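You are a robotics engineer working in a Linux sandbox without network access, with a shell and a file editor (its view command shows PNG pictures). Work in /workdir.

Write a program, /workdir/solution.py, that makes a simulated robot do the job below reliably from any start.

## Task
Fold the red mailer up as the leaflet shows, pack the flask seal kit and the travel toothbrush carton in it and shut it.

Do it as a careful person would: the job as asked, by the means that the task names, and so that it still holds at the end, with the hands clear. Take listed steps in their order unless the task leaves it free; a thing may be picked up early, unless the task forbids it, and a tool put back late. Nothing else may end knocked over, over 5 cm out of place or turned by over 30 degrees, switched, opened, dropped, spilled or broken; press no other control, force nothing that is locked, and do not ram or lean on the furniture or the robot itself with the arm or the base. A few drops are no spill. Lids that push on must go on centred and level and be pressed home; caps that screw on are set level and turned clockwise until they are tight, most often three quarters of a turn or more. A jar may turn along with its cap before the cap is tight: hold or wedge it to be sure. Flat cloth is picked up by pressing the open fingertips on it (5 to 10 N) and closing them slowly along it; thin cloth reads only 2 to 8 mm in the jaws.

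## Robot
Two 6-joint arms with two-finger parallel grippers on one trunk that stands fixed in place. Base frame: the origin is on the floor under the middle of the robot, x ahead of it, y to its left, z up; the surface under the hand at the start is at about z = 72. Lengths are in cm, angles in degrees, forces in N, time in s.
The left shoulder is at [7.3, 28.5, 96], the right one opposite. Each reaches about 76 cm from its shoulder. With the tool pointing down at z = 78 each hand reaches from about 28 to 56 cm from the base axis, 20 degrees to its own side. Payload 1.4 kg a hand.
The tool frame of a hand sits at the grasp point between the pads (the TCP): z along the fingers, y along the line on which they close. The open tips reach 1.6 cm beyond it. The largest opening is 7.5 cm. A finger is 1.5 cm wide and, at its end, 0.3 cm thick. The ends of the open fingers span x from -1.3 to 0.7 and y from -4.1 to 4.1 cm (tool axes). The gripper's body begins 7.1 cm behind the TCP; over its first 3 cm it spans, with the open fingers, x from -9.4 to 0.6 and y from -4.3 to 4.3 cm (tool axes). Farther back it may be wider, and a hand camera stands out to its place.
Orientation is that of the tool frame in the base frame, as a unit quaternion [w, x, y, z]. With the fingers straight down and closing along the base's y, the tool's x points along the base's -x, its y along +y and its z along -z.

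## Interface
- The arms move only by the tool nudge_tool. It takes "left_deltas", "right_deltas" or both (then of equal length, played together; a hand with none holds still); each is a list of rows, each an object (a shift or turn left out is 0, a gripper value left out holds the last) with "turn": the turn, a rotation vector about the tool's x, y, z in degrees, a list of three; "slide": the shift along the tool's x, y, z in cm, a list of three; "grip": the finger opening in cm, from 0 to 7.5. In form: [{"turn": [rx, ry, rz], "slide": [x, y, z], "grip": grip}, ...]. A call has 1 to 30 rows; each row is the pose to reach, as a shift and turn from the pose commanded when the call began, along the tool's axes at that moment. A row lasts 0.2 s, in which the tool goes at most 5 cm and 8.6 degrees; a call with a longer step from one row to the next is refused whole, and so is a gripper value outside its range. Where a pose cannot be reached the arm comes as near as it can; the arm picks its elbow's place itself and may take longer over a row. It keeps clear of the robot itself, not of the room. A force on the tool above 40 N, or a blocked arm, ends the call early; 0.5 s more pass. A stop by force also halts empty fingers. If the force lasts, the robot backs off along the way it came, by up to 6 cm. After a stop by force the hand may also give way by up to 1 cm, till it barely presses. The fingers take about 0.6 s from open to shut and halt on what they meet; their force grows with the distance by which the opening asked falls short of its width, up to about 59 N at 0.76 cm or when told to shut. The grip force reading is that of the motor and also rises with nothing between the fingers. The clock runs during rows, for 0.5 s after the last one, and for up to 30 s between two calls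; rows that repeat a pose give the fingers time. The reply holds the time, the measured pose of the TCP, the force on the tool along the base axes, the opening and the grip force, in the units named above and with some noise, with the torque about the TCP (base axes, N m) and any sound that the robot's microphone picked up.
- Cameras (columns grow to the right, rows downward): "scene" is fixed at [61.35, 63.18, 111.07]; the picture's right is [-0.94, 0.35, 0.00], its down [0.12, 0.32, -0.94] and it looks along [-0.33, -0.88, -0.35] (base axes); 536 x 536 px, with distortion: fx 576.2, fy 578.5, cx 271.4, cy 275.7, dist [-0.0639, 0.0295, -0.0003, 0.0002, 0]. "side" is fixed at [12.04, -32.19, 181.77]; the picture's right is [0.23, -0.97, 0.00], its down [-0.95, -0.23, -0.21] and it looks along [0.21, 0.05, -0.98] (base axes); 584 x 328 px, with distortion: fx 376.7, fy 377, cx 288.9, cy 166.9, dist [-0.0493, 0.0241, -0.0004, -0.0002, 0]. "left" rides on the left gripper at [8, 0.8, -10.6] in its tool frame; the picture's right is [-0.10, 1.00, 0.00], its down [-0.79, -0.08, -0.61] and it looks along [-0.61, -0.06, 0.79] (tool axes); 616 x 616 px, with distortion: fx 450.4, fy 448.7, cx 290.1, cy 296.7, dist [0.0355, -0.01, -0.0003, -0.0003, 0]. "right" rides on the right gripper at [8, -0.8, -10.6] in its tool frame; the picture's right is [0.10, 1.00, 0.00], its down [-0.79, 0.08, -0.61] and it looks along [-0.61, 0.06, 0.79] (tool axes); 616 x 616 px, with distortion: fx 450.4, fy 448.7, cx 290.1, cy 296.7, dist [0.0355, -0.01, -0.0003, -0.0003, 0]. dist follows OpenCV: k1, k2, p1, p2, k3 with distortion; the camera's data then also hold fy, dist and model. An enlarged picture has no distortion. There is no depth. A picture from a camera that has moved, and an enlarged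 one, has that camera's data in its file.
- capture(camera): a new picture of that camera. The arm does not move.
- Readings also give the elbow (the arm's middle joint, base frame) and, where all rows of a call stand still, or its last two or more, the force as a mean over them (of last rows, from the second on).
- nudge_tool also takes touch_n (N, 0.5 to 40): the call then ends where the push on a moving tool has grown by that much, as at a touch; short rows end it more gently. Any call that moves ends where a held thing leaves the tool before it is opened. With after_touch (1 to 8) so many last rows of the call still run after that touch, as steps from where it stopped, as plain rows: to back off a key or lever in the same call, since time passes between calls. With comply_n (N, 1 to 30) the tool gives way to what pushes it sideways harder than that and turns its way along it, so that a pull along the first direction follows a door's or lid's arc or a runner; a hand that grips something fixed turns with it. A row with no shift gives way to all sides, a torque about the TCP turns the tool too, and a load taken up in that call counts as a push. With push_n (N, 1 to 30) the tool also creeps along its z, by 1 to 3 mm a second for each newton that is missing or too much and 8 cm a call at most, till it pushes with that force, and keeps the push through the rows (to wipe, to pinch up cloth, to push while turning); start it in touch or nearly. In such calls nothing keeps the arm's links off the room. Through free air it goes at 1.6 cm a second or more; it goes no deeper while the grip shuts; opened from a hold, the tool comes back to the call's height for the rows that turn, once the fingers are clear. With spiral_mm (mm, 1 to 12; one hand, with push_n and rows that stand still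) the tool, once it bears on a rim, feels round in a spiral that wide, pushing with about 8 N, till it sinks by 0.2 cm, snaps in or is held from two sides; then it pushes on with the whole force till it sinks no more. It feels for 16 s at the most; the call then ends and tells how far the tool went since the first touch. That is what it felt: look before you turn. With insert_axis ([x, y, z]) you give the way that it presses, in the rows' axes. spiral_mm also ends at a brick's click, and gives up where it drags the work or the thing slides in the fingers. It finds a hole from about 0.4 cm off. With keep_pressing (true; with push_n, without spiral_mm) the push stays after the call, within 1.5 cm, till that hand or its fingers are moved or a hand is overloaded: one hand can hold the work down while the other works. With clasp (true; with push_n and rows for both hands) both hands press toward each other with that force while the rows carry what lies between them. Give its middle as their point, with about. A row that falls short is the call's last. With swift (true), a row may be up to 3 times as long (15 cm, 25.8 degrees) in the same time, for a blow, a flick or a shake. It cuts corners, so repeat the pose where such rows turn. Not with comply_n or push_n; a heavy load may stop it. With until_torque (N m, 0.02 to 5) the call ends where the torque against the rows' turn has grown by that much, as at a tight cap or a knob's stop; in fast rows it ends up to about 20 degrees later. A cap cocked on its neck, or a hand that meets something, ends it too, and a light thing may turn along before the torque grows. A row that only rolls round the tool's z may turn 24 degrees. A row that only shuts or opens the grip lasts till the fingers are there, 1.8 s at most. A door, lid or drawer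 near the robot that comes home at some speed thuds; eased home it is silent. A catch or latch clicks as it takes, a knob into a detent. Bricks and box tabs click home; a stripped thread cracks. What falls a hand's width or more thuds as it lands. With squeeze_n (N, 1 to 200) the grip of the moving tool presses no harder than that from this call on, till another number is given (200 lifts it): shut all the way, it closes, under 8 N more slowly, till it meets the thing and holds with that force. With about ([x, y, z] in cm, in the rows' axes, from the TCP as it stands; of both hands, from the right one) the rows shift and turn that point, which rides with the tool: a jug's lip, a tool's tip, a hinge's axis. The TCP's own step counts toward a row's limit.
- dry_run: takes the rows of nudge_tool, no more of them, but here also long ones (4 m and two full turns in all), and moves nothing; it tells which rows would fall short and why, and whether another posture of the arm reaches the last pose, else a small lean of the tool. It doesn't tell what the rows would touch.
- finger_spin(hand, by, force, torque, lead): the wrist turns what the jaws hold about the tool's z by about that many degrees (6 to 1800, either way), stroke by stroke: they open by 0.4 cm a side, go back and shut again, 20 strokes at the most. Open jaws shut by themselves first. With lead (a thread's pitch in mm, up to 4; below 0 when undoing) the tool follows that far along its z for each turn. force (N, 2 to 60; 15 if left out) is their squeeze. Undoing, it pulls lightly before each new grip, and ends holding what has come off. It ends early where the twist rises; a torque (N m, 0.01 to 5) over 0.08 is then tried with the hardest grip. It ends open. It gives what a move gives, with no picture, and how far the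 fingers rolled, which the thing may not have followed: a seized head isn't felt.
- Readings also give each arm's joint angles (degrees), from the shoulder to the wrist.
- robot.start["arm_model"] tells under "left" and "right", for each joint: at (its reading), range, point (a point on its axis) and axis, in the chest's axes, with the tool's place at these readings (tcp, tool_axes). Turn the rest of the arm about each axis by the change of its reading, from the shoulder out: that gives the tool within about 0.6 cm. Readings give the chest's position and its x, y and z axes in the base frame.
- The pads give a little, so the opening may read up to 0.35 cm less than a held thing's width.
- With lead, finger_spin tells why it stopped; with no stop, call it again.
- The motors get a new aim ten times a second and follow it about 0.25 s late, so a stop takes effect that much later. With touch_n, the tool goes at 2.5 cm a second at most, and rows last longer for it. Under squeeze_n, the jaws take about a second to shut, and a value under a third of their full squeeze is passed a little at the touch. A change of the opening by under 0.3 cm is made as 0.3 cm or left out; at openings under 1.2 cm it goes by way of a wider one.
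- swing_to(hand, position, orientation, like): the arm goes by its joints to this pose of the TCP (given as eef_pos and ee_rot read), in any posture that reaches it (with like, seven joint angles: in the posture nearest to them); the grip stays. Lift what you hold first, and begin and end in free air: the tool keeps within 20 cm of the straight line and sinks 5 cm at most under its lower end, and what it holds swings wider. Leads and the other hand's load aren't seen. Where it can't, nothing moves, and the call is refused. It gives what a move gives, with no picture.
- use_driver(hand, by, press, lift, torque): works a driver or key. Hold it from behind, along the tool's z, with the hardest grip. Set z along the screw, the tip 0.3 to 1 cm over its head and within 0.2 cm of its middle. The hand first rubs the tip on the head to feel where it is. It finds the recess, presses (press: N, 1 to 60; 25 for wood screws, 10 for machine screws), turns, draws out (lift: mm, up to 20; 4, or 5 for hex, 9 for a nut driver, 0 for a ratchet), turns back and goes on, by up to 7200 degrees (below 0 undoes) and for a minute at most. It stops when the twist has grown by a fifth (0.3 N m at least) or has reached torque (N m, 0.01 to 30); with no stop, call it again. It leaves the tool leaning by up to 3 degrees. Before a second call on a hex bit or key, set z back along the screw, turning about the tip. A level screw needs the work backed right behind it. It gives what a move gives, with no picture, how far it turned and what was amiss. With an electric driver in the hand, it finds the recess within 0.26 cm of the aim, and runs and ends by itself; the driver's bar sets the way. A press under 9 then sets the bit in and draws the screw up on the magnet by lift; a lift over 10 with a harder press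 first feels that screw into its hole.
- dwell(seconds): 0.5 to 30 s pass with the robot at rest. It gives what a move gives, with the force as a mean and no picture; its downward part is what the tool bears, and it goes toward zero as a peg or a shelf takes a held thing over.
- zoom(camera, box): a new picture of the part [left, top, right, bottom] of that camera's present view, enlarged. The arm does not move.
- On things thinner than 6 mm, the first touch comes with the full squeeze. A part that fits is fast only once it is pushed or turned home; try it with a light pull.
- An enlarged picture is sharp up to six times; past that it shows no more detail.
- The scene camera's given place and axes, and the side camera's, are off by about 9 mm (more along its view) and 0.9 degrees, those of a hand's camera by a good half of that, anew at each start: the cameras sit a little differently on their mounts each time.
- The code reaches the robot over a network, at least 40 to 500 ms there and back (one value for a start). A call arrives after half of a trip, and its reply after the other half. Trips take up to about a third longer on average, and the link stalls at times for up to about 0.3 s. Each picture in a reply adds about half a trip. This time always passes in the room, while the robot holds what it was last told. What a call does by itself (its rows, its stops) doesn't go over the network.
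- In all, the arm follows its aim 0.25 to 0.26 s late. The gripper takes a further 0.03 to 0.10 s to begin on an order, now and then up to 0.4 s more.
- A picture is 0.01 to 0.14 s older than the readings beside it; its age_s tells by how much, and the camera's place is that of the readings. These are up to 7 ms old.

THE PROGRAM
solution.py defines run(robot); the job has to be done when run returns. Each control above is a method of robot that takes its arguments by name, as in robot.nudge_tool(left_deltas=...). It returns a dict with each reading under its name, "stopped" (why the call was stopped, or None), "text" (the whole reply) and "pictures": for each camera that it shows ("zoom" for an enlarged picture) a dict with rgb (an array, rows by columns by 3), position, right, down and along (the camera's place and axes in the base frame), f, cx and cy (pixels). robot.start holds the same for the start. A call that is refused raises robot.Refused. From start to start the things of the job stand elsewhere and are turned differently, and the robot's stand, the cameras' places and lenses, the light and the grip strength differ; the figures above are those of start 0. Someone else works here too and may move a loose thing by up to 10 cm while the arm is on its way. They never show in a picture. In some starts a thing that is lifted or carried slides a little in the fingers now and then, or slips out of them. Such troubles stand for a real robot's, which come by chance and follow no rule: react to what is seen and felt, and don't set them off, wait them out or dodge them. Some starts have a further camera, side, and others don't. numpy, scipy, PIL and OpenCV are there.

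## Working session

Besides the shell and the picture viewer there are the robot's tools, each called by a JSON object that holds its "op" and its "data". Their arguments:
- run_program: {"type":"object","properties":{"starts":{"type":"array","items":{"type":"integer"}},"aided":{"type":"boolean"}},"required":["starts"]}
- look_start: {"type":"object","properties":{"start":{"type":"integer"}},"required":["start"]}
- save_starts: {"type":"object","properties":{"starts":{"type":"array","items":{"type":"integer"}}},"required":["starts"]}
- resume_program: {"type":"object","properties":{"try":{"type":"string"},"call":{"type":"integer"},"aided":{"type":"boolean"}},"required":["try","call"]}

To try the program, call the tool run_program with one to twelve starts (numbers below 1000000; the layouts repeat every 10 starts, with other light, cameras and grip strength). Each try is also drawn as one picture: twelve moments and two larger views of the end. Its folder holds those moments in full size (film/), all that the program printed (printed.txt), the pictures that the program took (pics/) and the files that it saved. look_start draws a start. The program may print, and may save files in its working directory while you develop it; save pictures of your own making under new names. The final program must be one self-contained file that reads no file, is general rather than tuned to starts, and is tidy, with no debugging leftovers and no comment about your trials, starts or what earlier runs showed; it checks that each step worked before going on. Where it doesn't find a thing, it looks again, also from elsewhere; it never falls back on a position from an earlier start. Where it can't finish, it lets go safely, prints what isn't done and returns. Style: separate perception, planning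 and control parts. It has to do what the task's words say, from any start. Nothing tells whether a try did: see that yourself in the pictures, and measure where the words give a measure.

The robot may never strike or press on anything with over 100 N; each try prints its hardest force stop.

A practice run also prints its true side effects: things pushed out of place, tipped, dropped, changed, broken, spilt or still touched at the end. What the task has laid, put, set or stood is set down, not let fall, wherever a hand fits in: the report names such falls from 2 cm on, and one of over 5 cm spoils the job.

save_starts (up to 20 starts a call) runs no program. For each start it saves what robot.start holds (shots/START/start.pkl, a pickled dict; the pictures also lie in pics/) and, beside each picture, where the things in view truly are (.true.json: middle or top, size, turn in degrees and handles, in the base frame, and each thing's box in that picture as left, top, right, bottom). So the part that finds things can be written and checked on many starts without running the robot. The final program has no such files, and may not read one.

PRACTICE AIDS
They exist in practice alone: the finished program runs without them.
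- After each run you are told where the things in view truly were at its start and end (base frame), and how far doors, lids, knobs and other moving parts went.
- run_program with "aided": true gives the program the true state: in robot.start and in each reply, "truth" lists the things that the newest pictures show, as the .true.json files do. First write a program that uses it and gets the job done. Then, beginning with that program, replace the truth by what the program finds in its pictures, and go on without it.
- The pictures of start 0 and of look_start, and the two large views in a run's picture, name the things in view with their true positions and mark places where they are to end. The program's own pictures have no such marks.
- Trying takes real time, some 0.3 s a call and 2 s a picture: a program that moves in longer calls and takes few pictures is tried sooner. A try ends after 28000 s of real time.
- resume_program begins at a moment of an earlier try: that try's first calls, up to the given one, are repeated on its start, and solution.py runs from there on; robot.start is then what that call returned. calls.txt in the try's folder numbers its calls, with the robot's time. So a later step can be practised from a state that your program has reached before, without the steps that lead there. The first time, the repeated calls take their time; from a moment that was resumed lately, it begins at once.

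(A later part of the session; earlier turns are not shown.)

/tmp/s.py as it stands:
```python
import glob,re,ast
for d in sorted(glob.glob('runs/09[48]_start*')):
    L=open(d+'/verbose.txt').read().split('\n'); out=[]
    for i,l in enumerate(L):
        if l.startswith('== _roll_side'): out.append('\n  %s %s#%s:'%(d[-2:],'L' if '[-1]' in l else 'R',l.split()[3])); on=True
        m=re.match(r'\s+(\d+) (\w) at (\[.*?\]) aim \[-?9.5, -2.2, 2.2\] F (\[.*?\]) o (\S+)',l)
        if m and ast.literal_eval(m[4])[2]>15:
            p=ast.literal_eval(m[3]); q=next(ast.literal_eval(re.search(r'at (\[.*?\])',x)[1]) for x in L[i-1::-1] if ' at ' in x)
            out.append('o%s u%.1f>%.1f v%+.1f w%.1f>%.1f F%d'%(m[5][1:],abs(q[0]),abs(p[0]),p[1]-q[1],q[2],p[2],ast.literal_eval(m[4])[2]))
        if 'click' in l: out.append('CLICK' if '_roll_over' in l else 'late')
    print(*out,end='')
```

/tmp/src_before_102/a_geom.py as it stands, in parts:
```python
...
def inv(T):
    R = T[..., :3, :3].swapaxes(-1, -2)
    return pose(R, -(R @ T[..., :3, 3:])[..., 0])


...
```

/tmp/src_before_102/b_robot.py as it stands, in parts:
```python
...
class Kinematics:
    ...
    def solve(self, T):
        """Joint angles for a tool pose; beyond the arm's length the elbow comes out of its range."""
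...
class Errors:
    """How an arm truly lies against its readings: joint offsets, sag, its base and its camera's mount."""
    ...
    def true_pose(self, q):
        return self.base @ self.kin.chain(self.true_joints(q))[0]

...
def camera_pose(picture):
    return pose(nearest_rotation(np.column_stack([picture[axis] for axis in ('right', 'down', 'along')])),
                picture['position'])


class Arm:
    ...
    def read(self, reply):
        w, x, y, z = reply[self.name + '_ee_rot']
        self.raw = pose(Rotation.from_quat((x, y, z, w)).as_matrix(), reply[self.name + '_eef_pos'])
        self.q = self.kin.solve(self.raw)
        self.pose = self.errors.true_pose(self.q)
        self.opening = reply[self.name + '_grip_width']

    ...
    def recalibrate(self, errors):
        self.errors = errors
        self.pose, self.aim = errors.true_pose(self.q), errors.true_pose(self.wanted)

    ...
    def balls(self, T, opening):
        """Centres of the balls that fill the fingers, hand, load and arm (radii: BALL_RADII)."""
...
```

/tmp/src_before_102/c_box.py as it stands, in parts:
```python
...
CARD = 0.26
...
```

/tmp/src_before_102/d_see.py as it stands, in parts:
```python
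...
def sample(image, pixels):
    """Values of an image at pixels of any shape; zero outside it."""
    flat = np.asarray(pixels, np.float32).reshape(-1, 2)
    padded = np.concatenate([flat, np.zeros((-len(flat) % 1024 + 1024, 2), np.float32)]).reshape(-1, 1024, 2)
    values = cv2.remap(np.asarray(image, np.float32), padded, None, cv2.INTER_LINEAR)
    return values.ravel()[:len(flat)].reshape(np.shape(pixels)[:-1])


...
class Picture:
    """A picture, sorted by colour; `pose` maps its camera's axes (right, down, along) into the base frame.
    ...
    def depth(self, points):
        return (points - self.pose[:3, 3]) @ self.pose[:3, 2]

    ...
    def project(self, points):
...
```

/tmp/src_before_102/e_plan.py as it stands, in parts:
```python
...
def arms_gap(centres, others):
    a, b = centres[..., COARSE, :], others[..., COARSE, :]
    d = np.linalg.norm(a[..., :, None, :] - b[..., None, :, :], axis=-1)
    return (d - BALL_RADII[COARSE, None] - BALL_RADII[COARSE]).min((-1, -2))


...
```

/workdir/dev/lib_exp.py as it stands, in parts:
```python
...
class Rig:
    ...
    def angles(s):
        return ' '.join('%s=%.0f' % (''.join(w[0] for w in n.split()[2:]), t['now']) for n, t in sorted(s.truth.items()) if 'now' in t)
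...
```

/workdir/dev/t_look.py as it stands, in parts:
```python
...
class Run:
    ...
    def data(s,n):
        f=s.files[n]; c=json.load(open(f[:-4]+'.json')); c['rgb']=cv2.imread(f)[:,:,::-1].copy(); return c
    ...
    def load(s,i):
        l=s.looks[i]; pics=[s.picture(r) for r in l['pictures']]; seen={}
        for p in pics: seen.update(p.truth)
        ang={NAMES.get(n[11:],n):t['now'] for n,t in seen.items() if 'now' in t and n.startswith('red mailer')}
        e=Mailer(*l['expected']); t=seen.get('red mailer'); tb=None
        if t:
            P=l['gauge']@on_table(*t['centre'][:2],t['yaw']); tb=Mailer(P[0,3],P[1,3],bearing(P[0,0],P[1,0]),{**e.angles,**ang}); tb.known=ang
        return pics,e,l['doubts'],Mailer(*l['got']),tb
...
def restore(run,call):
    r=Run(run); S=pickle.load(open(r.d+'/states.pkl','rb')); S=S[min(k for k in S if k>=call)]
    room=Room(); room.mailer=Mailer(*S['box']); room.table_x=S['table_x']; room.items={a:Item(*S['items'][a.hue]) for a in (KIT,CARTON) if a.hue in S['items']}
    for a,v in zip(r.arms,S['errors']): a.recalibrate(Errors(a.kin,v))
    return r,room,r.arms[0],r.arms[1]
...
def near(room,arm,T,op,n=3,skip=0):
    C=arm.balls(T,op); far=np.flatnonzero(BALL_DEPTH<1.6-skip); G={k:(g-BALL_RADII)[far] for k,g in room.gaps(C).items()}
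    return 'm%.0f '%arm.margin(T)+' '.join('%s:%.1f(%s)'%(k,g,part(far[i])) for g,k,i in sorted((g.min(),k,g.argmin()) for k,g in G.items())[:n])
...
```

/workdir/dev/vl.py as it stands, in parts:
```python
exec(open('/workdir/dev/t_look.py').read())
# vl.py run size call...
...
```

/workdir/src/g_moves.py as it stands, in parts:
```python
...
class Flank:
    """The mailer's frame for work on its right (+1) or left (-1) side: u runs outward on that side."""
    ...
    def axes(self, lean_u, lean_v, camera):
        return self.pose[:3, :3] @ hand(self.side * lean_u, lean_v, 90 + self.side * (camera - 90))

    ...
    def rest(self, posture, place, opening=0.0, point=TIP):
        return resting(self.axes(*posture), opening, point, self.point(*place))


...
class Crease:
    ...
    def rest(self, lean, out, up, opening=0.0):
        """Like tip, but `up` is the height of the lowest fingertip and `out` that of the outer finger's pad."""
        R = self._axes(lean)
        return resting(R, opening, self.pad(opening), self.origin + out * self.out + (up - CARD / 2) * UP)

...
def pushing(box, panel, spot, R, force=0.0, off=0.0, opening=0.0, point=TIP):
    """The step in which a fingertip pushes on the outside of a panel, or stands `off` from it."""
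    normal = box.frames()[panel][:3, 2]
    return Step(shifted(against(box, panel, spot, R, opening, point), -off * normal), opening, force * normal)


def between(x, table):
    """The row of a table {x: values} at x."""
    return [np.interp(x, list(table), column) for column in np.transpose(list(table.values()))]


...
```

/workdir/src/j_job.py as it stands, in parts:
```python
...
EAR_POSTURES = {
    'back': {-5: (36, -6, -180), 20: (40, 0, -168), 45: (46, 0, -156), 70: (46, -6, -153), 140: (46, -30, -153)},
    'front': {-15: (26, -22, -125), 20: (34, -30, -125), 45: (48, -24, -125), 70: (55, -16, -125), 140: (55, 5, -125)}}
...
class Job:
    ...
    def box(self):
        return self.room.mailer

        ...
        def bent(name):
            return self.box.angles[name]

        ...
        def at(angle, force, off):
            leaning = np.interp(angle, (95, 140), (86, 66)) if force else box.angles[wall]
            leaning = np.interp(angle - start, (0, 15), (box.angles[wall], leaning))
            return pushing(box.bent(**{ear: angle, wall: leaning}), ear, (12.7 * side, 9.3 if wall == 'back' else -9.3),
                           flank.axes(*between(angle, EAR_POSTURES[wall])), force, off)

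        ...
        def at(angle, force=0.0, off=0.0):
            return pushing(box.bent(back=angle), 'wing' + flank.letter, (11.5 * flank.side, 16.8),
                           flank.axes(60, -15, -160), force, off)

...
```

View /workdir/runs/102_start54/film.png

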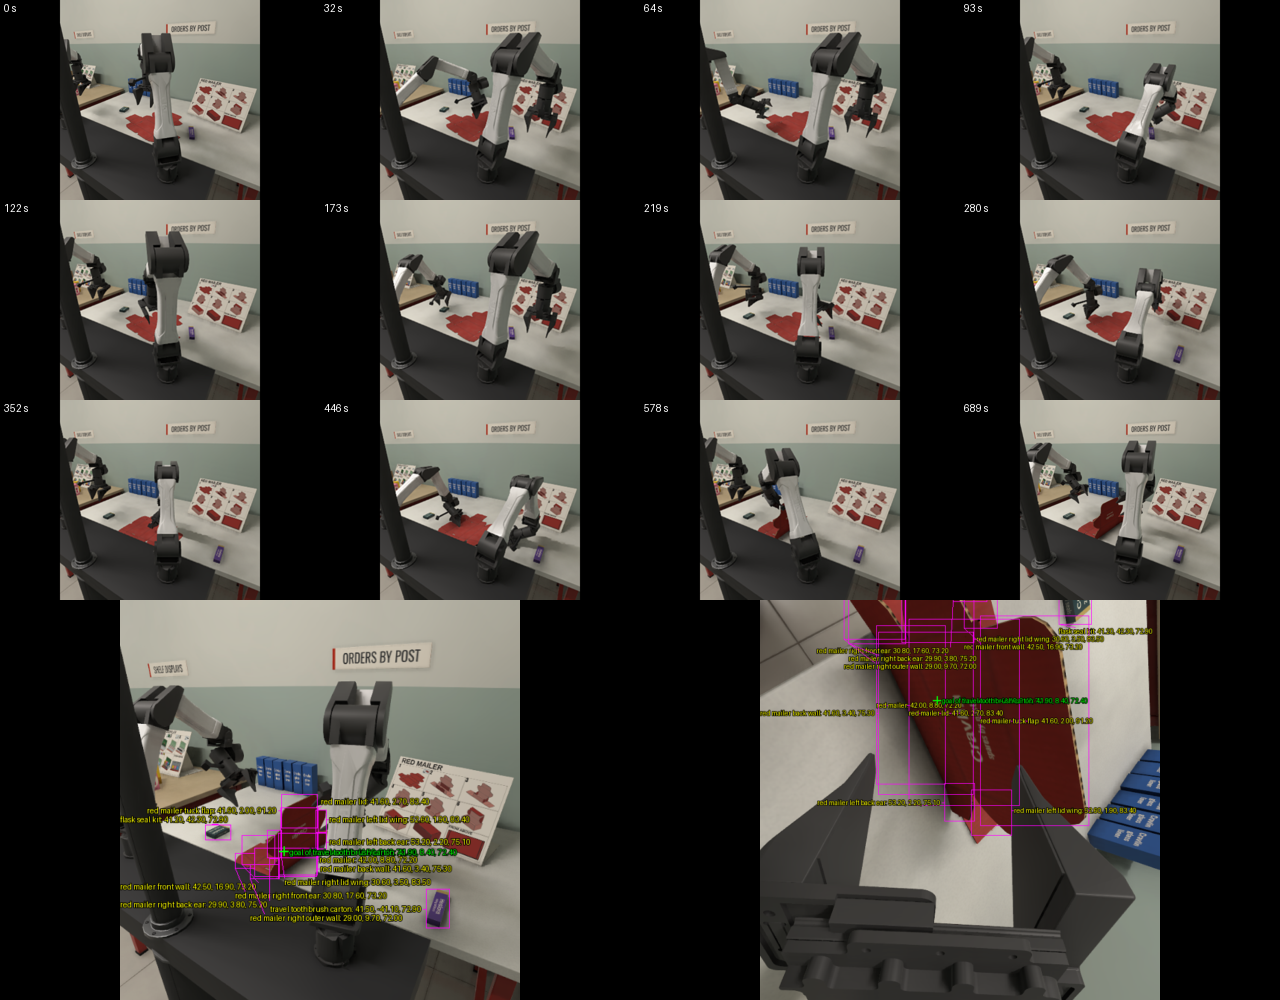

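```bash
cd /workdir; sed -n 1,110p src/d_see.py; cat dev/t_look.py | head -60
```

```text
# ===========================================================================
# Perception
# ===========================================================================

def sample(image, pixels):
    """Values of an image at pixels of any shape; zero outside it."""
    flat = np.asarray(pixels, np.float32).reshape(-1, 2)
    padded = np.concatenate([flat, np.zeros((-len(flat) % 1024 + 1024, 2), np.float32)]).reshape(-1, 1024, 2)
    values = cv2.remap(np.asarray(image, np.float32), padded, None, cv2.INTER_LINEAR)
    return values.ravel()[:len(flat)].reshape(np.shape(pixels)[:-1])


def grown(mask, radius):
    return cv2.distanceTransform(np.uint8(~mask), cv2.DIST_L2, 5) <= max(radius, 1)


def closed(mask, radius):
    return ~grown(~grown(mask, radius), radius)


def opened(mask, radius):
    return ~closed(~mask, radius)


class Picture:
    """A picture, sorted by colour; `pose` maps its camera's axes (right, down, along) into the base frame.

    `hues` mark only what is surely an article's colour; `tints` also take in what it looks like in the shade.
    """

    def __init__(self, data, arms, camera):
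        self.pose = self.given = camera_pose(data)
        self.arm = next((arm for arm in arms if arm.name == camera), None)
        if self.arm:
            self.q = self.arm.kin.solve(self.pose @ inv(self.arm.mount))
            self.locate()
        self.f = np.array([data['f'], data.get('fy', data['f'])], float)
        self.c = np.array([data['cx'], data['cy']], float)
        self.dist = np.zeros(5) if data.get('dist') is None else np.asarray(data['dist'], float)
        self.shape = data['rgb'].shape[:2]
        self.hidden = self._behind(arms)
        self._sort(cv2.GaussianBlur(data['rgb'].astype(np.float32), (0, 0), 0.9))

    def locate(self):
        """Place a hand's camera by what is known of its arm."""
        self.pose = self.given = self.arm.camera(self.arm.errors.true_pose(self.q))

    def _behind(self, arms):
        """Where the robot's own arms stand in the way."""
        mask = np.zeros(self.shape, np.uint8)
        for arm in arms:
            centres = arm.balls(arm.pose, arm.opening)
            margin = 0.3 if arm is self.arm else 1.5
            for pixel, depth, radius in zip(self.project(centres), self.depth(centres), BALL_RADII):
                if depth > radius + 2 and np.abs(pixel - self.c).max() < 1.1 * self.f[0]:
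                    size = (radius + margin) * self.f[0] / depth
                    cv2.circle(mask, tuple(pixel.astype(int).tolist()), int(size), 1, -1)
        return mask > 0

    def _sort(self, rgb):
        level = rgb.min(2)
        plain = (level > 0.62 * rgb.max(2)) & ~self.hidden
        bright = plain & (level >= np.percentile(level[plain], 50)) if plain.any() else ~plain
        r, g, b = np.moveaxis(rgb / np.maximum(np.median(rgb[bright], 0), 60), 2, 0)
        least, most = np.minimum(np.minimum(r, g), b), np.maximum(np.maximum(r, g), b)
        self.tints = {'green': (g > 1.06 * r) & (b > r) & (b < 1.25 * g) & (g < 0.42) & ~self.hidden,
                      'purple': (b > 1.25 * g + 0.01) & (r > 1.05 * g) & (b > r) & ~self.hidden}
        if self.arm:
            black = opened((most < 0.5) & (most < 1.22 * least + 0.03), 4)
            self.hidden |= grown(black & grown(self.hidden, 60), 5)
        self.redness, self.paleness = r - 0.55 * (g + b), (g + b + 0.05) / (2 * r + 0.1)
        self.red = (r > 1.65 * np.maximum(g, b) + 0.02) & ~self.hidden
        self.solid_red = opened(self.red, 1)
        self.light = (least > 0.5) & (least > 0.65 * most) & ~self.hidden
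        self.hues = {'green': (g > 1.2 * r + 0.02) & (b < 1.25 * g) & (b > 1.1 * r) & (g < 0.65) & ~self.hidden,
                     'purple': (b > 1.5 * g + 0.03) & (r > 1.15 * g) & (b > 1.15 * r) & ~self.hidden}

    def depth(self, points):
        return (points - self.pose[:3, 3]) @ self.pose[:3, 2]

    def scale(self, point):
        """Pixels to the centimetre at a point."""
        return self.f[0] / max(np.linalg.norm(point - self.pose[:3, 3]), 10.0)

    def project(self, points):
        Q = (points - self.pose[:3, 3]) @ self.pose[:3, :3]
        x, y = np.moveaxis(Q[..., :2] / np.maximum(Q[..., 2:], 0.5), -1, 0)
        k1, k2, p1, p2, k3 = self.dist
        r2 = np.minimum(x * x + y * y, 1.5)
        radial = 1 + r2 * (k1 + r2 * (k2 + r2 * k3))
        return np.stack([x * radial + 2 * p1 * x * y + p2 * (r2 + 2 * x * x),
                         y * radial + 2 * p2 * x * y + p1 * (r2 + 2 * y * y)], -1) * self.f + self.c

    def on_level(self, pixels, z):
        """Where the rays through the pixels meet a level plane."""
        K = np.array([[self.f[0], 0, self.c[0]], [0, self.f[1], self.c[1]], [0, 0, 1]])
        xy = cv2.undistortPoints(np.asarray(pixels, float).reshape(-1, 1, 2), K, self.dist).reshape(-1, 2)
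        rays = np.column_stack([xy, np.ones(len(xy))]) @ self.pose[:3, :3].T
        return self.pose[:3, 3] + rays * (z - self.pose[2, 3]) / np.minimum(rays[:, 2:], -1e-3)

    def paint(self, polygons):
        mask = np.zeros(self.shape, np.uint8)
        for points in polygons:
            cv2.fillPoly(mask, [np.clip(16 * self.project(points), -1e5, 1e5).astype(np.int32)], 1, shift=4)
        return mask > 0


def best_overlap(points, views, middle, reach, steps):
# replay of looks: L = looks(run); pics, expected, truebox = L.load(i)
exec(open('/workdir/dev/t_see.py').read())
NAMES = {'front wall':'front','back wall':'back','lid':'lid','tuck flap':'flap'}
for _s,_l in (('left','L'),('right','R')):
    for _a,_b in (('front ear','front_ear'),('back ear','back_ear'),('outer wall','outer'),('wall top','top'),('inner wall','inner'),('lid wing','wing')): NAMES[_s+' '+_a]=_b+_l
def short(n): return n.replace('front_ear','fe').replace('back_ear','be').replace('outer','o').replace('inner','i').replace('top','t').replace('wing','w')
def rundir(n): return glob.glob('/workdir/runs/%03d_start%s*'%(int(str(n).partition('.')[0]),str(n).partition('.')[2]))[0] if '.' not in str(n) else '/workdir/runs/%03d_start%s'%(int(n.split('.')[0]),n.split('.')[1])
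class Run:
    def __init__(s,n):
        s.n=n; s.d=rundir(n); s.start=pickle.load(open(s.d+'/start.pkl','rb'))
        s.looks=pickle.load(open(s.d+'/looks.pkl','rb')) if os.path.exists(s.d+'/looks.pkl') else []
        caps=[int(l.split()[0]) for l in open(s.d+'/calls.txt') if l.split()[-1] in('capture','zoom')]
        fs=[f for f in sorted(glob.glob(s.d+'/pics/*.png'),key=lambda f:int(os.path.basename(f).split('_')[0])) if not os.path.basename(f).startswith('000')]
        s.files=dict(zip(caps[::-1],fs[::-1])); s.arms=[Arm('left',s.start),Arm('right',s.start)]
    def data(s,n):
        f=s.files[n]; c=json.load(open(f[:-4]+'.json')); c['rgb']=cv2.imread(f)[:,:,::-1].copy(); return c
    def picture(s,r):
        for a,(name,v,P,o) in zip(s.arms,r['arms']): a.errors=Errors(a.kin,v); a.pose=P; a.opening=o
        d=s.data(r['n']); p=Picture(d,s.arms,r['camera']); p.rgb=d['rgb']; p.truth=r['truth']; p.n=r['n']; return p
    def index(s,n): return next(i for i,l in enumerate(s.looks) if l['pictures'][-1]['n']>=n)
    def load(s,i):
        l=s.looks[i]; pics=[s.picture(r) for r in l['pictures']]; seen={}
        for p in pics: seen.update(p.truth)
        ang={NAMES.get(n[11:],n):t['now'] for n,t in seen.items() if 'now' in t and n.startswith('red mailer')}
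        e=Mailer(*l['expected']); t=seen.get('red mailer'); tb=None
        if t:
            P=l['gauge']@on_table(*t['centre'][:2],t['yaw']); tb=Mailer(P[0,3],P[1,3],bearing(P[0,0],P[1,0]),{**e.angles,**ang}); tb.known=ang
        return pics,e,l['doubts'],Mailer(*l['got']),tb
def bright(rgb): return np.clip(255*(rgb/255.)**0.75,0,255).astype(np.uint8)
def misfit_image(p,box):
    model,scale=silhouette(box,p),p.scale(box.pose[:3,3])
    _,labels=cv2.connectedComponents(opened(p.red,1).astype(np.uint8)); att=np.isin(labels,labels[model&(labels>0)])
    bad=opened(att&~model|model&p.light,0.3*scale)
    im=bright(p.rgb); im[p.hidden]=im[p.hidden]//2+np.uint8([0,0,90]); im[bad]=(255,255,0); return wire(p,box,im)
def restore(run,call):
    r=Run(run); S=pickle.load(open(r.d+'/states.pkl','rb')); S=S[min(k for k in S if k>=call)]
    room=Room(); room.mailer=Mailer(*S['box']); room.table_x=S['table_x']; room.items={a:Item(*S['items'][a.hue]) for a in (KIT,CARTON) if a.hue in S['items']}
    for a,v in zip(r.arms,S['errors']): a.recalibrate(Errors(a.kin,v))
    return r,room,r.arms[0],r.arms[1]
def put(arm,T,opening=None):
    arm.pose=arm.aim=T; arm.q=arm.wanted=arm.errors.readings(T)
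    if opening is not None: arm.opening=opening
def part(i): return 'f%.0f'%(1.6-BALL_DEPTH[i]) if i<FINGERS else ('cam' if FINGERS+20<=i<FINGERS+26 else 'palm' if i<FINGERS+20 else 'load' if i<FINGERS+31 else 'arm%d'%(i-FINGERS-31))
def near(room,arm,T,op,n=3,skip=0):
    C=arm.balls(T,op); far=np.flatnonzero(BALL_DEPTH<1.6-skip); G={k:(g-BALL_RADII)[far] for k,g in room.gaps(C).items()}
    return 'm%.0f '%arm.margin(T)+' '.join('%s:%.1f(%s)'%(k,g,part(far[i])) for g,k,i in sorted((g.min(),k,g.argmin()) for k,g in G.items())[:n])
def apart(a,Ta,oa,b,Tb,ob):
    A,B=a.balls(Ta,oa),b.balls(Tb,ob); d=np.linalg.norm(A[:,None]-B[None],axis=-1)-BALL_RADII[:,None]-BALL_RADII; i,j=np.unravel_index(d.argmin(),d.shape); return '%.1f(%s-%s)'%(d.min(),part(i),part(j))
```

```bash
cd /workdir; grep -n -B3 -A12 "blocked" runs/102_start59/log.txt | cut -c1-200 | head -70; sed -i 's/09\[48\]_start/102_start/' /tmp/s.py; python3 /tmp/s.py
```

```text
35-#266 _fold_ear box 41.3 -0.2 -90 err(-0.0 -0.2 -1)   
36-#278  box 41.3 -0.2 -90 err(0.0 -0.2 -1)  back=65/65 beL=82/82 
37-== _fold_ear [-1, 'front'] 0 call 278 t 824.9
38:stopped stopped in row 10 (right hand): the arm was blocked (hand on something outside); the commanded pose is now the measured one
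39:stopped stopped in row 8 (right hand): the arm was blocked (hand on something outside); the commanded pose is now the measured one
40:TROUBLE the move ended early: stopped in row 8 (right hand): the arm was blocked (hand on something outside); the commanded pose is now the measured one hold_down:1642 move:1124 play:2354 play:1117
41-#294  box 41.3 -0.1 -90 err(0.1 -0.1 -1)  front=73/73 feR=85/73 feL=-8/-8 
42-== _fold_ear [-1, 'front'] 1 call 294 t 870.3
43:stopped stopped in row 10 (right hand): the arm was blocked (hand on something outside); the commanded pose is now the measured one
44:stopped stopped in row 8 (right hand): the arm was blocked (hand on something outside); the commanded pose is now the measured one
45:TROUBLE the move ended early: stopped in row 8 (right hand): the arm was blocked (hand on something outside); the commanded pose is now the measured one hold_down:1642 move:1124 play:2354 play:1117
46-#312  box 41.0 -0.0 -91 err(0.0 -0.2 -1)  front=77/76 feL=-8/-8 
47-== _fold_ear [-1, 'front'] 2 call 312 t 922.2
48-#320 _fold_ear box 41.1 0.0 -91 err(-0.0 -0.1 -1)  feR=78/74 
49-#333  box 41.3 0.1 -91 err(-0.0 -0.2 -1)  front=78/79 feL=96/96 
50-== _roll_side [-1] 0 call 333 t 994.4
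51-#352 _roll_side box 41.0 -0.9 -93 err(-0.1 -0.1 -0)  oL=21/21 
52->> 366 _roll_over heard: click
53-#372 _roll_side box 40.9 -0.8 -92 err(-0.0 -0.2 -1)  tL=75/82 iL=103/97 
54-#385  box 41.1 -0.5 -92 err(0.0 -0.2 -0)  front=88/89 back=89/88 oL=90/90 iL=88/94 
55-== _roll_side [1] 0 call 385 t 1148.1
56-#403 _roll_side box 40.7 0.5 -91 err(-0.0 -0.2 -1)   
57-TROUBLE the side panel has not come off the table logged:2433 _roll_side:2121

  50 L#0: CLICK o.93 u9.7>10.1 v-0.6 w2.3>1.1 F22 
  50 R#0: CLICK o.9 u9.7>10.0 v-0.5 w2.7>1.2 F22
  51 L#0: o.87 u9.8>9.9 v-0.9 w3.2>2.1 F28 o.87 u9.7>10.0 v-0.7 w3.3>2.3 F28 CLICK o.9 u9.8>10.0 v-0.8 w3.2>2.2 F28 
  51 R#0: CLICK o.93 u9.7>9.8 v-0.5 w2.6>1.1 F20
  52 L#0: CLICK o.92 u9.8>10.0 v-0.6 w2.9>0.6 F19 
  52 R#0: o.87 u9.8>10.1 v-0.6 w2.3>1.7 F26 CLICK o.9 u9.8>10.1 v-0.7 w3.1>2.2 F29
  53 L#0: CLICK o.92 u9.8>10.1 v-0.6 w3.4>0.9 F18 
  53 R#0: 
  53 R#1: CLICK o.96 u9.7>9.9 v-0.7 w3.2>1.8 F25
  55 L#0: o.86 u9.8>9.9 v-0.5 w2.8>1.9 F27 CLICK o.92 u9.7>10.0 v-0.7 w3.3>2.1 F26 
  55 R#0: o.86 u9.8>10.0 v-0.5 w2.8>2.0 F27 o.86 u9.7>10.1 v-0.6 w3.2>2.2 F28 o.86 u9.8>10.0 v-0.7 w3.3>2.2 F28 
  55 R#1: o.86 u9.5>9.7 v-0.6 w3.0>1.9 F27 CLICK o.9 u9.5>9.8 v-0.6 w3.2>2.0 F27
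  56 L#0: o.86 u9.8>9.9 v-0.6 w2.6>1.7 F26 CLICK o.89 u9.8>10.0 v-0.8 w3.3>2.1 F28 
  56 R#0: CLICK o.92 u9.6>9.8 v-0.5 w2.5>1.2 F23
  57 L#0: CLICK o.9 u9.8>10.2 v-0.5 w2.7>1.8 F26 
  57 R#0: o.87 u9.7>10.1 v-0.5 w2.8>1.9 F29 CLICK o.9 u9.8>10.2 v-0.7 w3.1>2.2 F28
  58 L#0: CLICK o.91 u9.8>9.9 v-0.7 w2.5>1.6 F24 
  58 R#0: CLICK o.91 u9.7>10.0 v-0.5 w2.5>1.6 F25
  59 L#0: CLICK o.92 u9.5>9.6 v-0.3 w2.8>0.9 F20 
  59 R#0: 
  59 R#1: CLICK o.94 u9.7>9.7 v-0.7 w2.7>1.0 F18
```

```bash
cd /workdir; awk '/^== _fold_ear \[-1, .back/{p=1} /^== _roll_side/{p=0} p' runs/102_start59/verbose.txt | cut -c1-170; grep -n "_fold_ear\|^#2[0-9][0-9]" runs/102_start59/log.txt | cut -c1-150 | head -20
```

```text
== _fold_ear [-1, 'back'] 0 call 258 t 754.3
      261 r at [3.1, -0.1, 1.0] aim [3.0, 0.2, 1.2] F [1, 0, 0] o 0.0
      262 r at [3.0, 0.4, 1.3] aim [2.9, 0.4, 1.3] F [0, -2, 1] o 0.0
      263 r at [3.0, 0.2, 1.2] aim [2.9, 0.3, 1.2] F [0, 0, 1] o 0.0
      264 r at [3.3, -0.9, 0.0] aim [2.9, 0.3, 0.6] F [0, 0, 24] o 0.0
#266 _fold_ear box 41.3 -0.2 -90 err(-0.0 -0.2 -1)   
      269 l at [-12.0, 9.5, 2.7] aim [-12.1, 9.7, 2.6] F [-1, 2, 1] o 0.0
      270 l at [-7.0, 5.4, 4.9] aim [-7.0, 5.0, 4.7] F [-1, -2, 2] o 0.0
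      272 l at [-11.5, 4.5, 5.0] aim [-11.6, 4.6, 4.9] F [0, 5, -3] o 0.0
      273 l at [-14.7, 4.4, 5.9] aim [-14.6, 4.6, 5.9] F [1, -1, -1] o 0.0
      274 r at [5.3, -2.3, 7.4] aim [5.2, -2.1, 7.5] F [-4, 4, -3] o 0.0
#278  box 41.3 -0.2 -90 err(0.0 -0.2 -1)  back=65/65 beL=82/82 
== _fold_ear [-1, 'front'] 0 call 278 t 824.9
      281 r at [3.0, -1.6, 1.2] aim [3.0, -1.7, 1.2] F [-1, 0, 1] o 0.0
stopped stopped in row 10 (right hand): the arm was blocked (hand on something outside); the commanded pose is now the measured one
stopped stopped in row 8 (right hand): the arm was blocked (hand on something outside); the commanded pose is now the measured one
TROUBLE the move ended early: stopped in row 8 (right hand): the arm was blocked (hand on something outside); the commanded pose is now the measured one hold_down:1642 mo
      284 l at [-40.0, -9.7, 17.8] aim [-40.0, -9.7, 17.8] F [0, -1, 0] o 7.51
      285 r at [3.4, -1.1, 1.1] aim [3.3, -1.1, 1.1] F [-1, 1, 4] o 0.0
      286 r at [3.4, -1.1, 1.1] aim [3.3, -1.1, 1.1] F [0, 1, 3] o 0.0
      287 r at [3.4, -1.1, 1.1] aim [3.3, -1.1, 1.1] F [0, 1, 3] o 0.0
      288 r at [6.1, -4.8, 6.5] aim [5.7, -3.7, 7.5] F [-2, 2, -2] o 0.0
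#294  box 41.3 -0.1 -90 err(0.1 -0.1 -1)  front=73/73 feR=85/73 feL=-8/-8 
== _fold_ear [-1, 'front'] 1 call 294 t 870.3
      297 r at [2.9, -1.8, 1.3] aim [3.0, -1.7, 1.2] F [1, -2, 3] o 0.0
      298 r at [3.0, -1.6, 1.3] aim [3.1, -1.6, 1.1] F [4, -6, 4] o 0.0
      299 r at [2.8, -1.4, 1.3] aim [3.0, -1.7, 1.0] F [-1, 1, 2] o 0.0
stopped stopped in row 10 (right hand): the arm was blocked (hand on something outside); the commanded pose is now the measured one
stopped stopped in row 8 (right hand): the arm was blocked (hand on something outside); the commanded pose is now the measured one
TROUBLE the move ended early: stopped in row 8 (right hand): the arm was blocked (hand on something outside); the commanded pose is now the measured one hold_down:1642 mo
      302 l at [-40.2, -9.3, 17.9] aim [-40.2, -9.3, 17.9] F [0, -1, 0] o 7.51
      303 r at [3.1, -1.6, 0.9] aim [2.9, -1.4, 1.1] F [0, 1, 2] o 0.0
      304 r at [3.1, -1.6, 0.8] aim [2.9, -1.4, 1.1] F [0, 1, 2] o 0.0
      305 r at [3.1, -1.7, 0.8] aim [2.9, -1.4, 1.1] F [0, 1, 2] o 0.0
      306 r at [6.2, -5.2, 6.2] aim [5.5, -4.2, 7.2] F [-3, 3, -3] o 0.0
#312  box 41.0 -0.0 -91 err(0.0 -0.2 -1)  front=77/76 feL=-8/-8 
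== _fold_ear [-1, 'front'] 2 call 312 t 922.2
      315 r at [3.2, -1.9, 1.1] aim [3.0, -1.7, 1.2] F [1, 0, 0] o 0.0
      316 r at [2.9, -1.6, 1.2] aim [2.9, -1.5, 1.2] F [0, -1, 2] o 0.0
      317 r at [2.9, -1.5, 1.3] aim [2.9, -1.6, 1.2] F [1, 1, 5] o 0.0
      318 r at [3.6, -2.5, 0.0] aim [2.9, -1.6, 0.6] F [1, -1, 26] o 0.0
#320 _fold_ear box 41.1 0.0 -91 err(-0.0 -0.1 -1)  feR=78/74 
      322 l at [-11.7, -9.3, 3.2] aim [-11.7, -9.5, 3.4] F [-1, 1, 1] o 0.0
      323 l at [-11.8, -9.7, 3.5] aim [-11.7, -9.7, 3.5] F [-1, 1, -2] o 0.0
      324 l at [-7.3, -4.4, 4.9] aim [-7.5, -4.4, 5.0] F [-1, -1, 2] o 0.0
      326 l at [-11.5, -3.6, 4.6] aim [-11.3, -3.4, 4.8] F [0, 2, 2] o 0.0
      327 l at [-14.3, -3.3, 5.7] aim [-14.3, -3.4, 5.8] F [2, -1, -5] o 0.0
      328 r at [5.7, -4.2, 7.5] aim [5.5, -4.2, 7.5] F [-1, 1, -3] o 0.0
#333  box 41.3 0.1 -91 err(-0.0 -0.2 -1)  front=78/79 feL=96/96 
25:#203  box 42.8 8.7 175 err(0.2 -0.1 -0)  front=86/86 feR=-8/-8 feL=-8/-8 
27:#219  box 41.1 0.0 -91 err(0.0 -0.1 -0)   
28:== _fold_ear [1, 'back'] 0 call 219 t 632.7
29:#226 _fold_ear box 41.1 0.0 -90 err(-0.0 -0.2 0)   
30:#237  box 41.2 -0.0 -90 err(-0.2 -0.1 -0)  back=66/65 beR=88/88 
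31:== _fold_ear [1, 'front'] 0 call 237 t 688.0
32:#245 _fold_ear box 41.1 -0.1 -90 err(-0.1 -0.1 -1)   
33:#258  box 41.3 -0.1 -90 err(-0.1 -0.2 -1)  front=69/70 feR=86/86 
34:== _fold_ear [-1, 'back'] 0 call 258 t 754.3
35:#266 _fold_ear box 41.3 -0.2 -90 err(-0.0 -0.2 -1)   
36:#278  box 41.3 -0.2 -90 err(0.0 -0.2 -1)  back=65/65 beL=82/82 
37:== _fold_ear [-1, 'front'] 0 call 278 t 824.9
41:#294  box 41.3 -0.1 -90 err(0.1 -0.1 -1)  front=73/73 feR=85/73 feL=-8/-8 
42:== _fold_ear [-1, 'front'] 1 call 294 t 870.3
47:== _fold_ear [-1, 'front'] 2 call 312 t 922.2
48:#320 _fold_ear box 41.1 0.0 -91 err(-0.0 -0.1 -1)  feR=78/74 
```

```bash
cd /workdir; cat > /tmp/te.py <<'E'
exec(open('/workdir/dev/t_look.py').read())
tiles=[]
for n in range(50,60):
    r=Run('102.%d'%n); S=pickle.load(open(r.d+'/states.pkl','rb')); S=S[min(S)]
    for a,v in zip(r.arms,S['errors']): a.recalibrate(Errors(a.kin,v))
    xs=np.arange(15,50,0.2); ys=np.arange(30,-30,-0.2)
    G=np.stack(np.broadcast_arrays(xs[::-1,None],ys[None],72.0),-1); acc=[]
    for k in sorted(r.files)[:23]:
        f=r.files[k]; cam=f[:-4].split('_')[-1]
        if cam not in('left','right'): continue
        d=r.data(k); arm=r.arms[cam=='right']; q=arm.kin.solve(camera_pose(d)@inv(arm.mount)); arm.pose=arm.errors.true_pose(q); arm.opening=7.5
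        p=Picture(d,[arm],cam); px=p.project(G); ok=(sample(~p.hidden,px)>0.99)&(p.depth(G)>5)
        im=np.stack([sample(d['rgb'][...,c],px) for c in range(3)],-1); im[~ok]=np.nan; acc.append(im)
    import warnings; warnings.simplefilter('ignore')
    im=np.nan_to_num(np.nanmedian(acc,0)).astype(np.uint8).copy()
    for x in (25,30,35): row=int((xs[-1]-x)/0.2); im[row,::4]=(0,255,0)
    cv2.putText(im,str(n),(2,14),0,0.5,(0,0,255),1); tiles.append(im)
tiles+= [0*tiles[0]]*2
cv2.imwrite('/tmp/te.png',np.vstack([np.hstack(tiles[i:i+4]) for i in (0,4,8)])[...,::-1])
E
python3 /tmp/te.py
```

```text
(no output)
```

View /tmp/te.png

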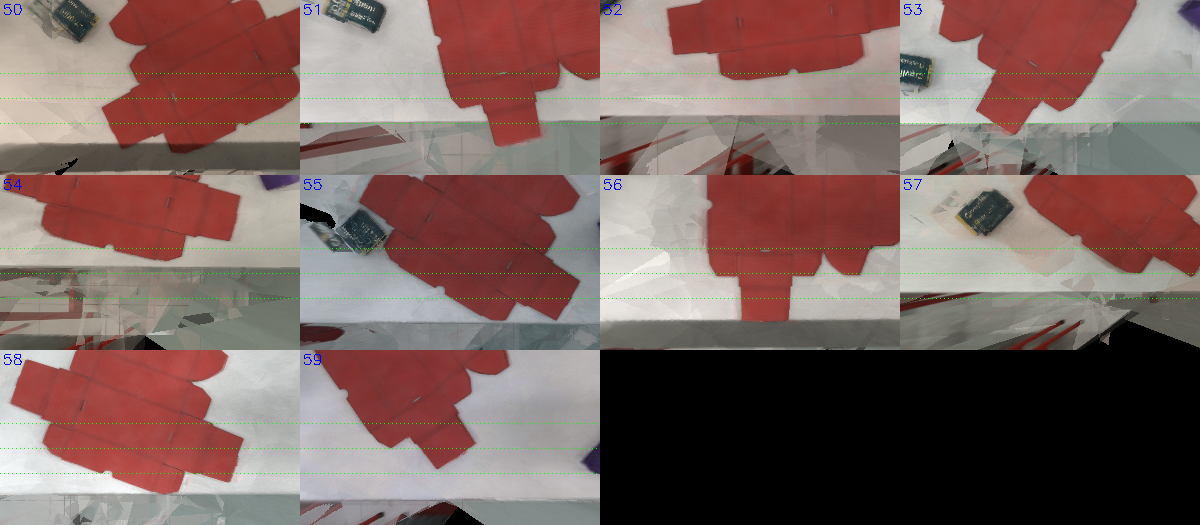

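```bash
cd /workdir; sed -n 275,300p runs/102_start59/calls.txt
```

```text
275 819.8 s nudge_tool
276 820.0 s capture
277 824.9 s nudge_tool
278 825.1 s capture
279 834.8 s nudge_tool
280 839.5 s nudge_tool
281 840.6 s nudge_tool
282 843.9 s nudge_tool
283 846.8 s nudge_tool
284 848.2 s nudge_tool
285 849.5 s nudge_tool
286 850.9 s nudge_tool
287 852.3 s nudge_tool
288 854.9 s nudge_tool
289 862.0 s nudge_tool
290 863.0 s swing_to
291 863.2 s capture
292 869.3 s nudge_tool
293 870.3 s swing_to
294 870.6 s capture
295 882.9 s nudge_tool
296 890.1 s nudge_tool
297 891.3 s nudge_tool
298 892.5 s nudge_tool
299 893.7 s nudge_tool
300 897.0 s nudge_tool
```

```bash
cd /workdir; cat > /tmp/t1.py <<'E'
exec(open('/workdir/dev/t_look.py').read())
r,room,L,R=restore('102.59',278); box=room.mailer; print({k:round(v) for k,v in box.angles.items() if abs(v)>3})
def show(b,side,wall,post,place):
    room.mailer=b; holder,worker=(R,L) if side<0 else (L,R)
    T=Flank(b,-side).rest(post,place); flank=Flank(b,side); ear=wall+'_ear'+flank.letter; g=[]
    for ang in (-10,20,45,70,110,140):
        bb=b.bent(**{ear:ang,wall:np.interp(ang,(95,140),(86,66))})
        W=pushing(bb,ear,(12.7*side,9.3 if wall=='back' else -9.3),flank.axes(*between(ang,EAR_POSTURES[wall]))).pose
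        g.append(arms_gap(holder.balls(T,0.),worker.balls(W,0.)))
    return near(room,holder,T,0.,3,skip=2.5)+' arms %.1f'%min(g)
b0=box.at(41,0,-90)
states={(1,'back'):dict(front=86,back=85,front_earR=-8,back_earR=-12,front_earL=-8,back_earL=-12),(1,'front'):dict(front=86,back=65,front_earR=-8,back_earR=86,front_earL=-8,back_earL=-12),
(-1,'back'):dict(front=70,back=65,front_earR=86,back_earR=86,front_earL=-8,back_earL=-12),(-1,'front'):dict(front=70,back=65,front_earR=86,back_earR=86,front_earL=-8,back_earL=82)}
for (side,wall),a in states.items():
    print(side,wall)
    for post,place in [((25,-25,-90),(3,0.2 if wall=='back' else -1.7)),((20,-25,-90),(2,0.2 if wall=='back' else -1.7)),((15,-25,-90),(3,0.2 if wall=='back' else -1.7)),((15,-20,-90),(2,0.2 if wall=='back' else -1.7)),((12,-20,-90),(3,0.2 if wall=='back' else -1.2)),((10,-22,-90),(3.5,0.2 if wall=='back' else -1.2))]:
        print('   ',post,place,show(b0.bent(**a),side,wall,post,(*place,CARD)))
E
python3 /tmp/t1.py
```

```text
{'front': 71, 'back': 65, 'front_earR': 85, 'back_earR': 87, 'front_earL': -8, 'back_earL': 82}
1 back
    (25, -25, -90) (3, 0.2) m57 lid:0.0(f7) wingL:0.2(f7) front:1.2(palm) arms 10.7
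    (20, -25, -90) (2, 0.2) m61 lid:0.1(f7) wingL:1.3(palm) front_earL:1.3(palm) arms 9.3
    (15, -25, -90) (3, 0.2) m63 lid:0.2(f7) wingL:1.3(f7) front_earL:1.6(palm) arms 9.7
    (15, -20, -90) (2, 0.2) m70 lid:-0.7(f7) flap:-0.2(arm10) wingL:0.6(palm) arms 8.6
    (12, -20, -90) (3, 0.2) m71 lid:-0.6(f7) flap:-0.2(arm10) wingL:0.5(palm) arms 9.2
    (10, -22, -90) (3.5, 0.2) m69 lid:-0.3(f7) flap:0.5(arm10) wingL:0.9(palm) arms 9.6
1 front
    (25, -25, -90) (3, -1.7) m53 front:-0.0(palm) front_earL:0.1(palm) base:1.8(f3) arms 10.4
    (20, -25, -90) (2, -1.7) m57 front:0.0(f7) front_earL:0.5(palm) base:1.9(f3) arms 8.9
    (15, -25, -90) (3, -1.7) m59 front:0.0(f7) front_earL:1.0(palm) base:2.0(f3) arms 9.5
    (15, -20, -90) (2, -1.7) m66 front:0.6(f7) front_earL:1.2(palm) base:2.1(f3) arms 8.6
    (12, -20, -90) (3, -1.2) m67 front:1.1(f7) front_earL:1.7(palm) base:2.1(f3) arms 9.2
    (10, -22, -90) (3.5, -1.2) m66 front:0.9(f7) front_earL:1.6(palm) base:2.1(f3) arms 9.2
-1 back
    (25, -25, -90) (3, 0.2) m53 front_earR:0.1(palm) back_earR:1.4(f7) base:1.8(f3) arms 10.7
    (20, -25, -90) (2, 0.2) m57 front_earR:1.1(palm) base:1.9(f3) table:2.2(f3) arms 9.3
    (15, -25, -90) (3, 0.2) m59 front_earR:1.4(palm) base:2.0(f3) table:2.3(f3) arms 9.7
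    (15, -20, -90) (2, 0.2) m66 base:2.1(f3) front_earR:2.2(palm) table:2.4(f3) arms 8.6
    (12, -20, -90) (3, 0.2) m66 base:2.1(f3) front_earR:2.1(palm) table:2.4(f3) arms 9.2
    (10, -22, -90) (3.5, 0.2) m65 front_earR:2.1(palm) base:2.2(f3) table:2.4(f3) arms 9.6
-1 front
    (25, -25, -90) (3, -1.7) m48 front_earR:-0.2(palm) front:1.2(palm) base:1.8(f3) arms 10.4
    (20, -25, -90) (2, -1.7) m53 front_earR:0.8(palm) front:1.5(palm) base:1.9(f3) arms 8.9
    (15, -25, -90) (3, -1.7) m55 front_earR:1.1(palm) front:1.7(f7) base:2.0(f3) arms 9.5
    (15, -20, -90) (2, -1.7) m61 front_earR:1.9(palm) base:2.1(f3) front:2.3(f7) arms 8.6
    (12, -20, -90) (3, -1.2) m63 front_earR:1.9(palm) base:2.1(f3) table:2.4(f3) arms 9.2
    (10, -22, -90) (3.5, -1.2) m62 front_earR:1.8(palm) base:2.1(f3) table:2.4(f3) arms 9.2
```

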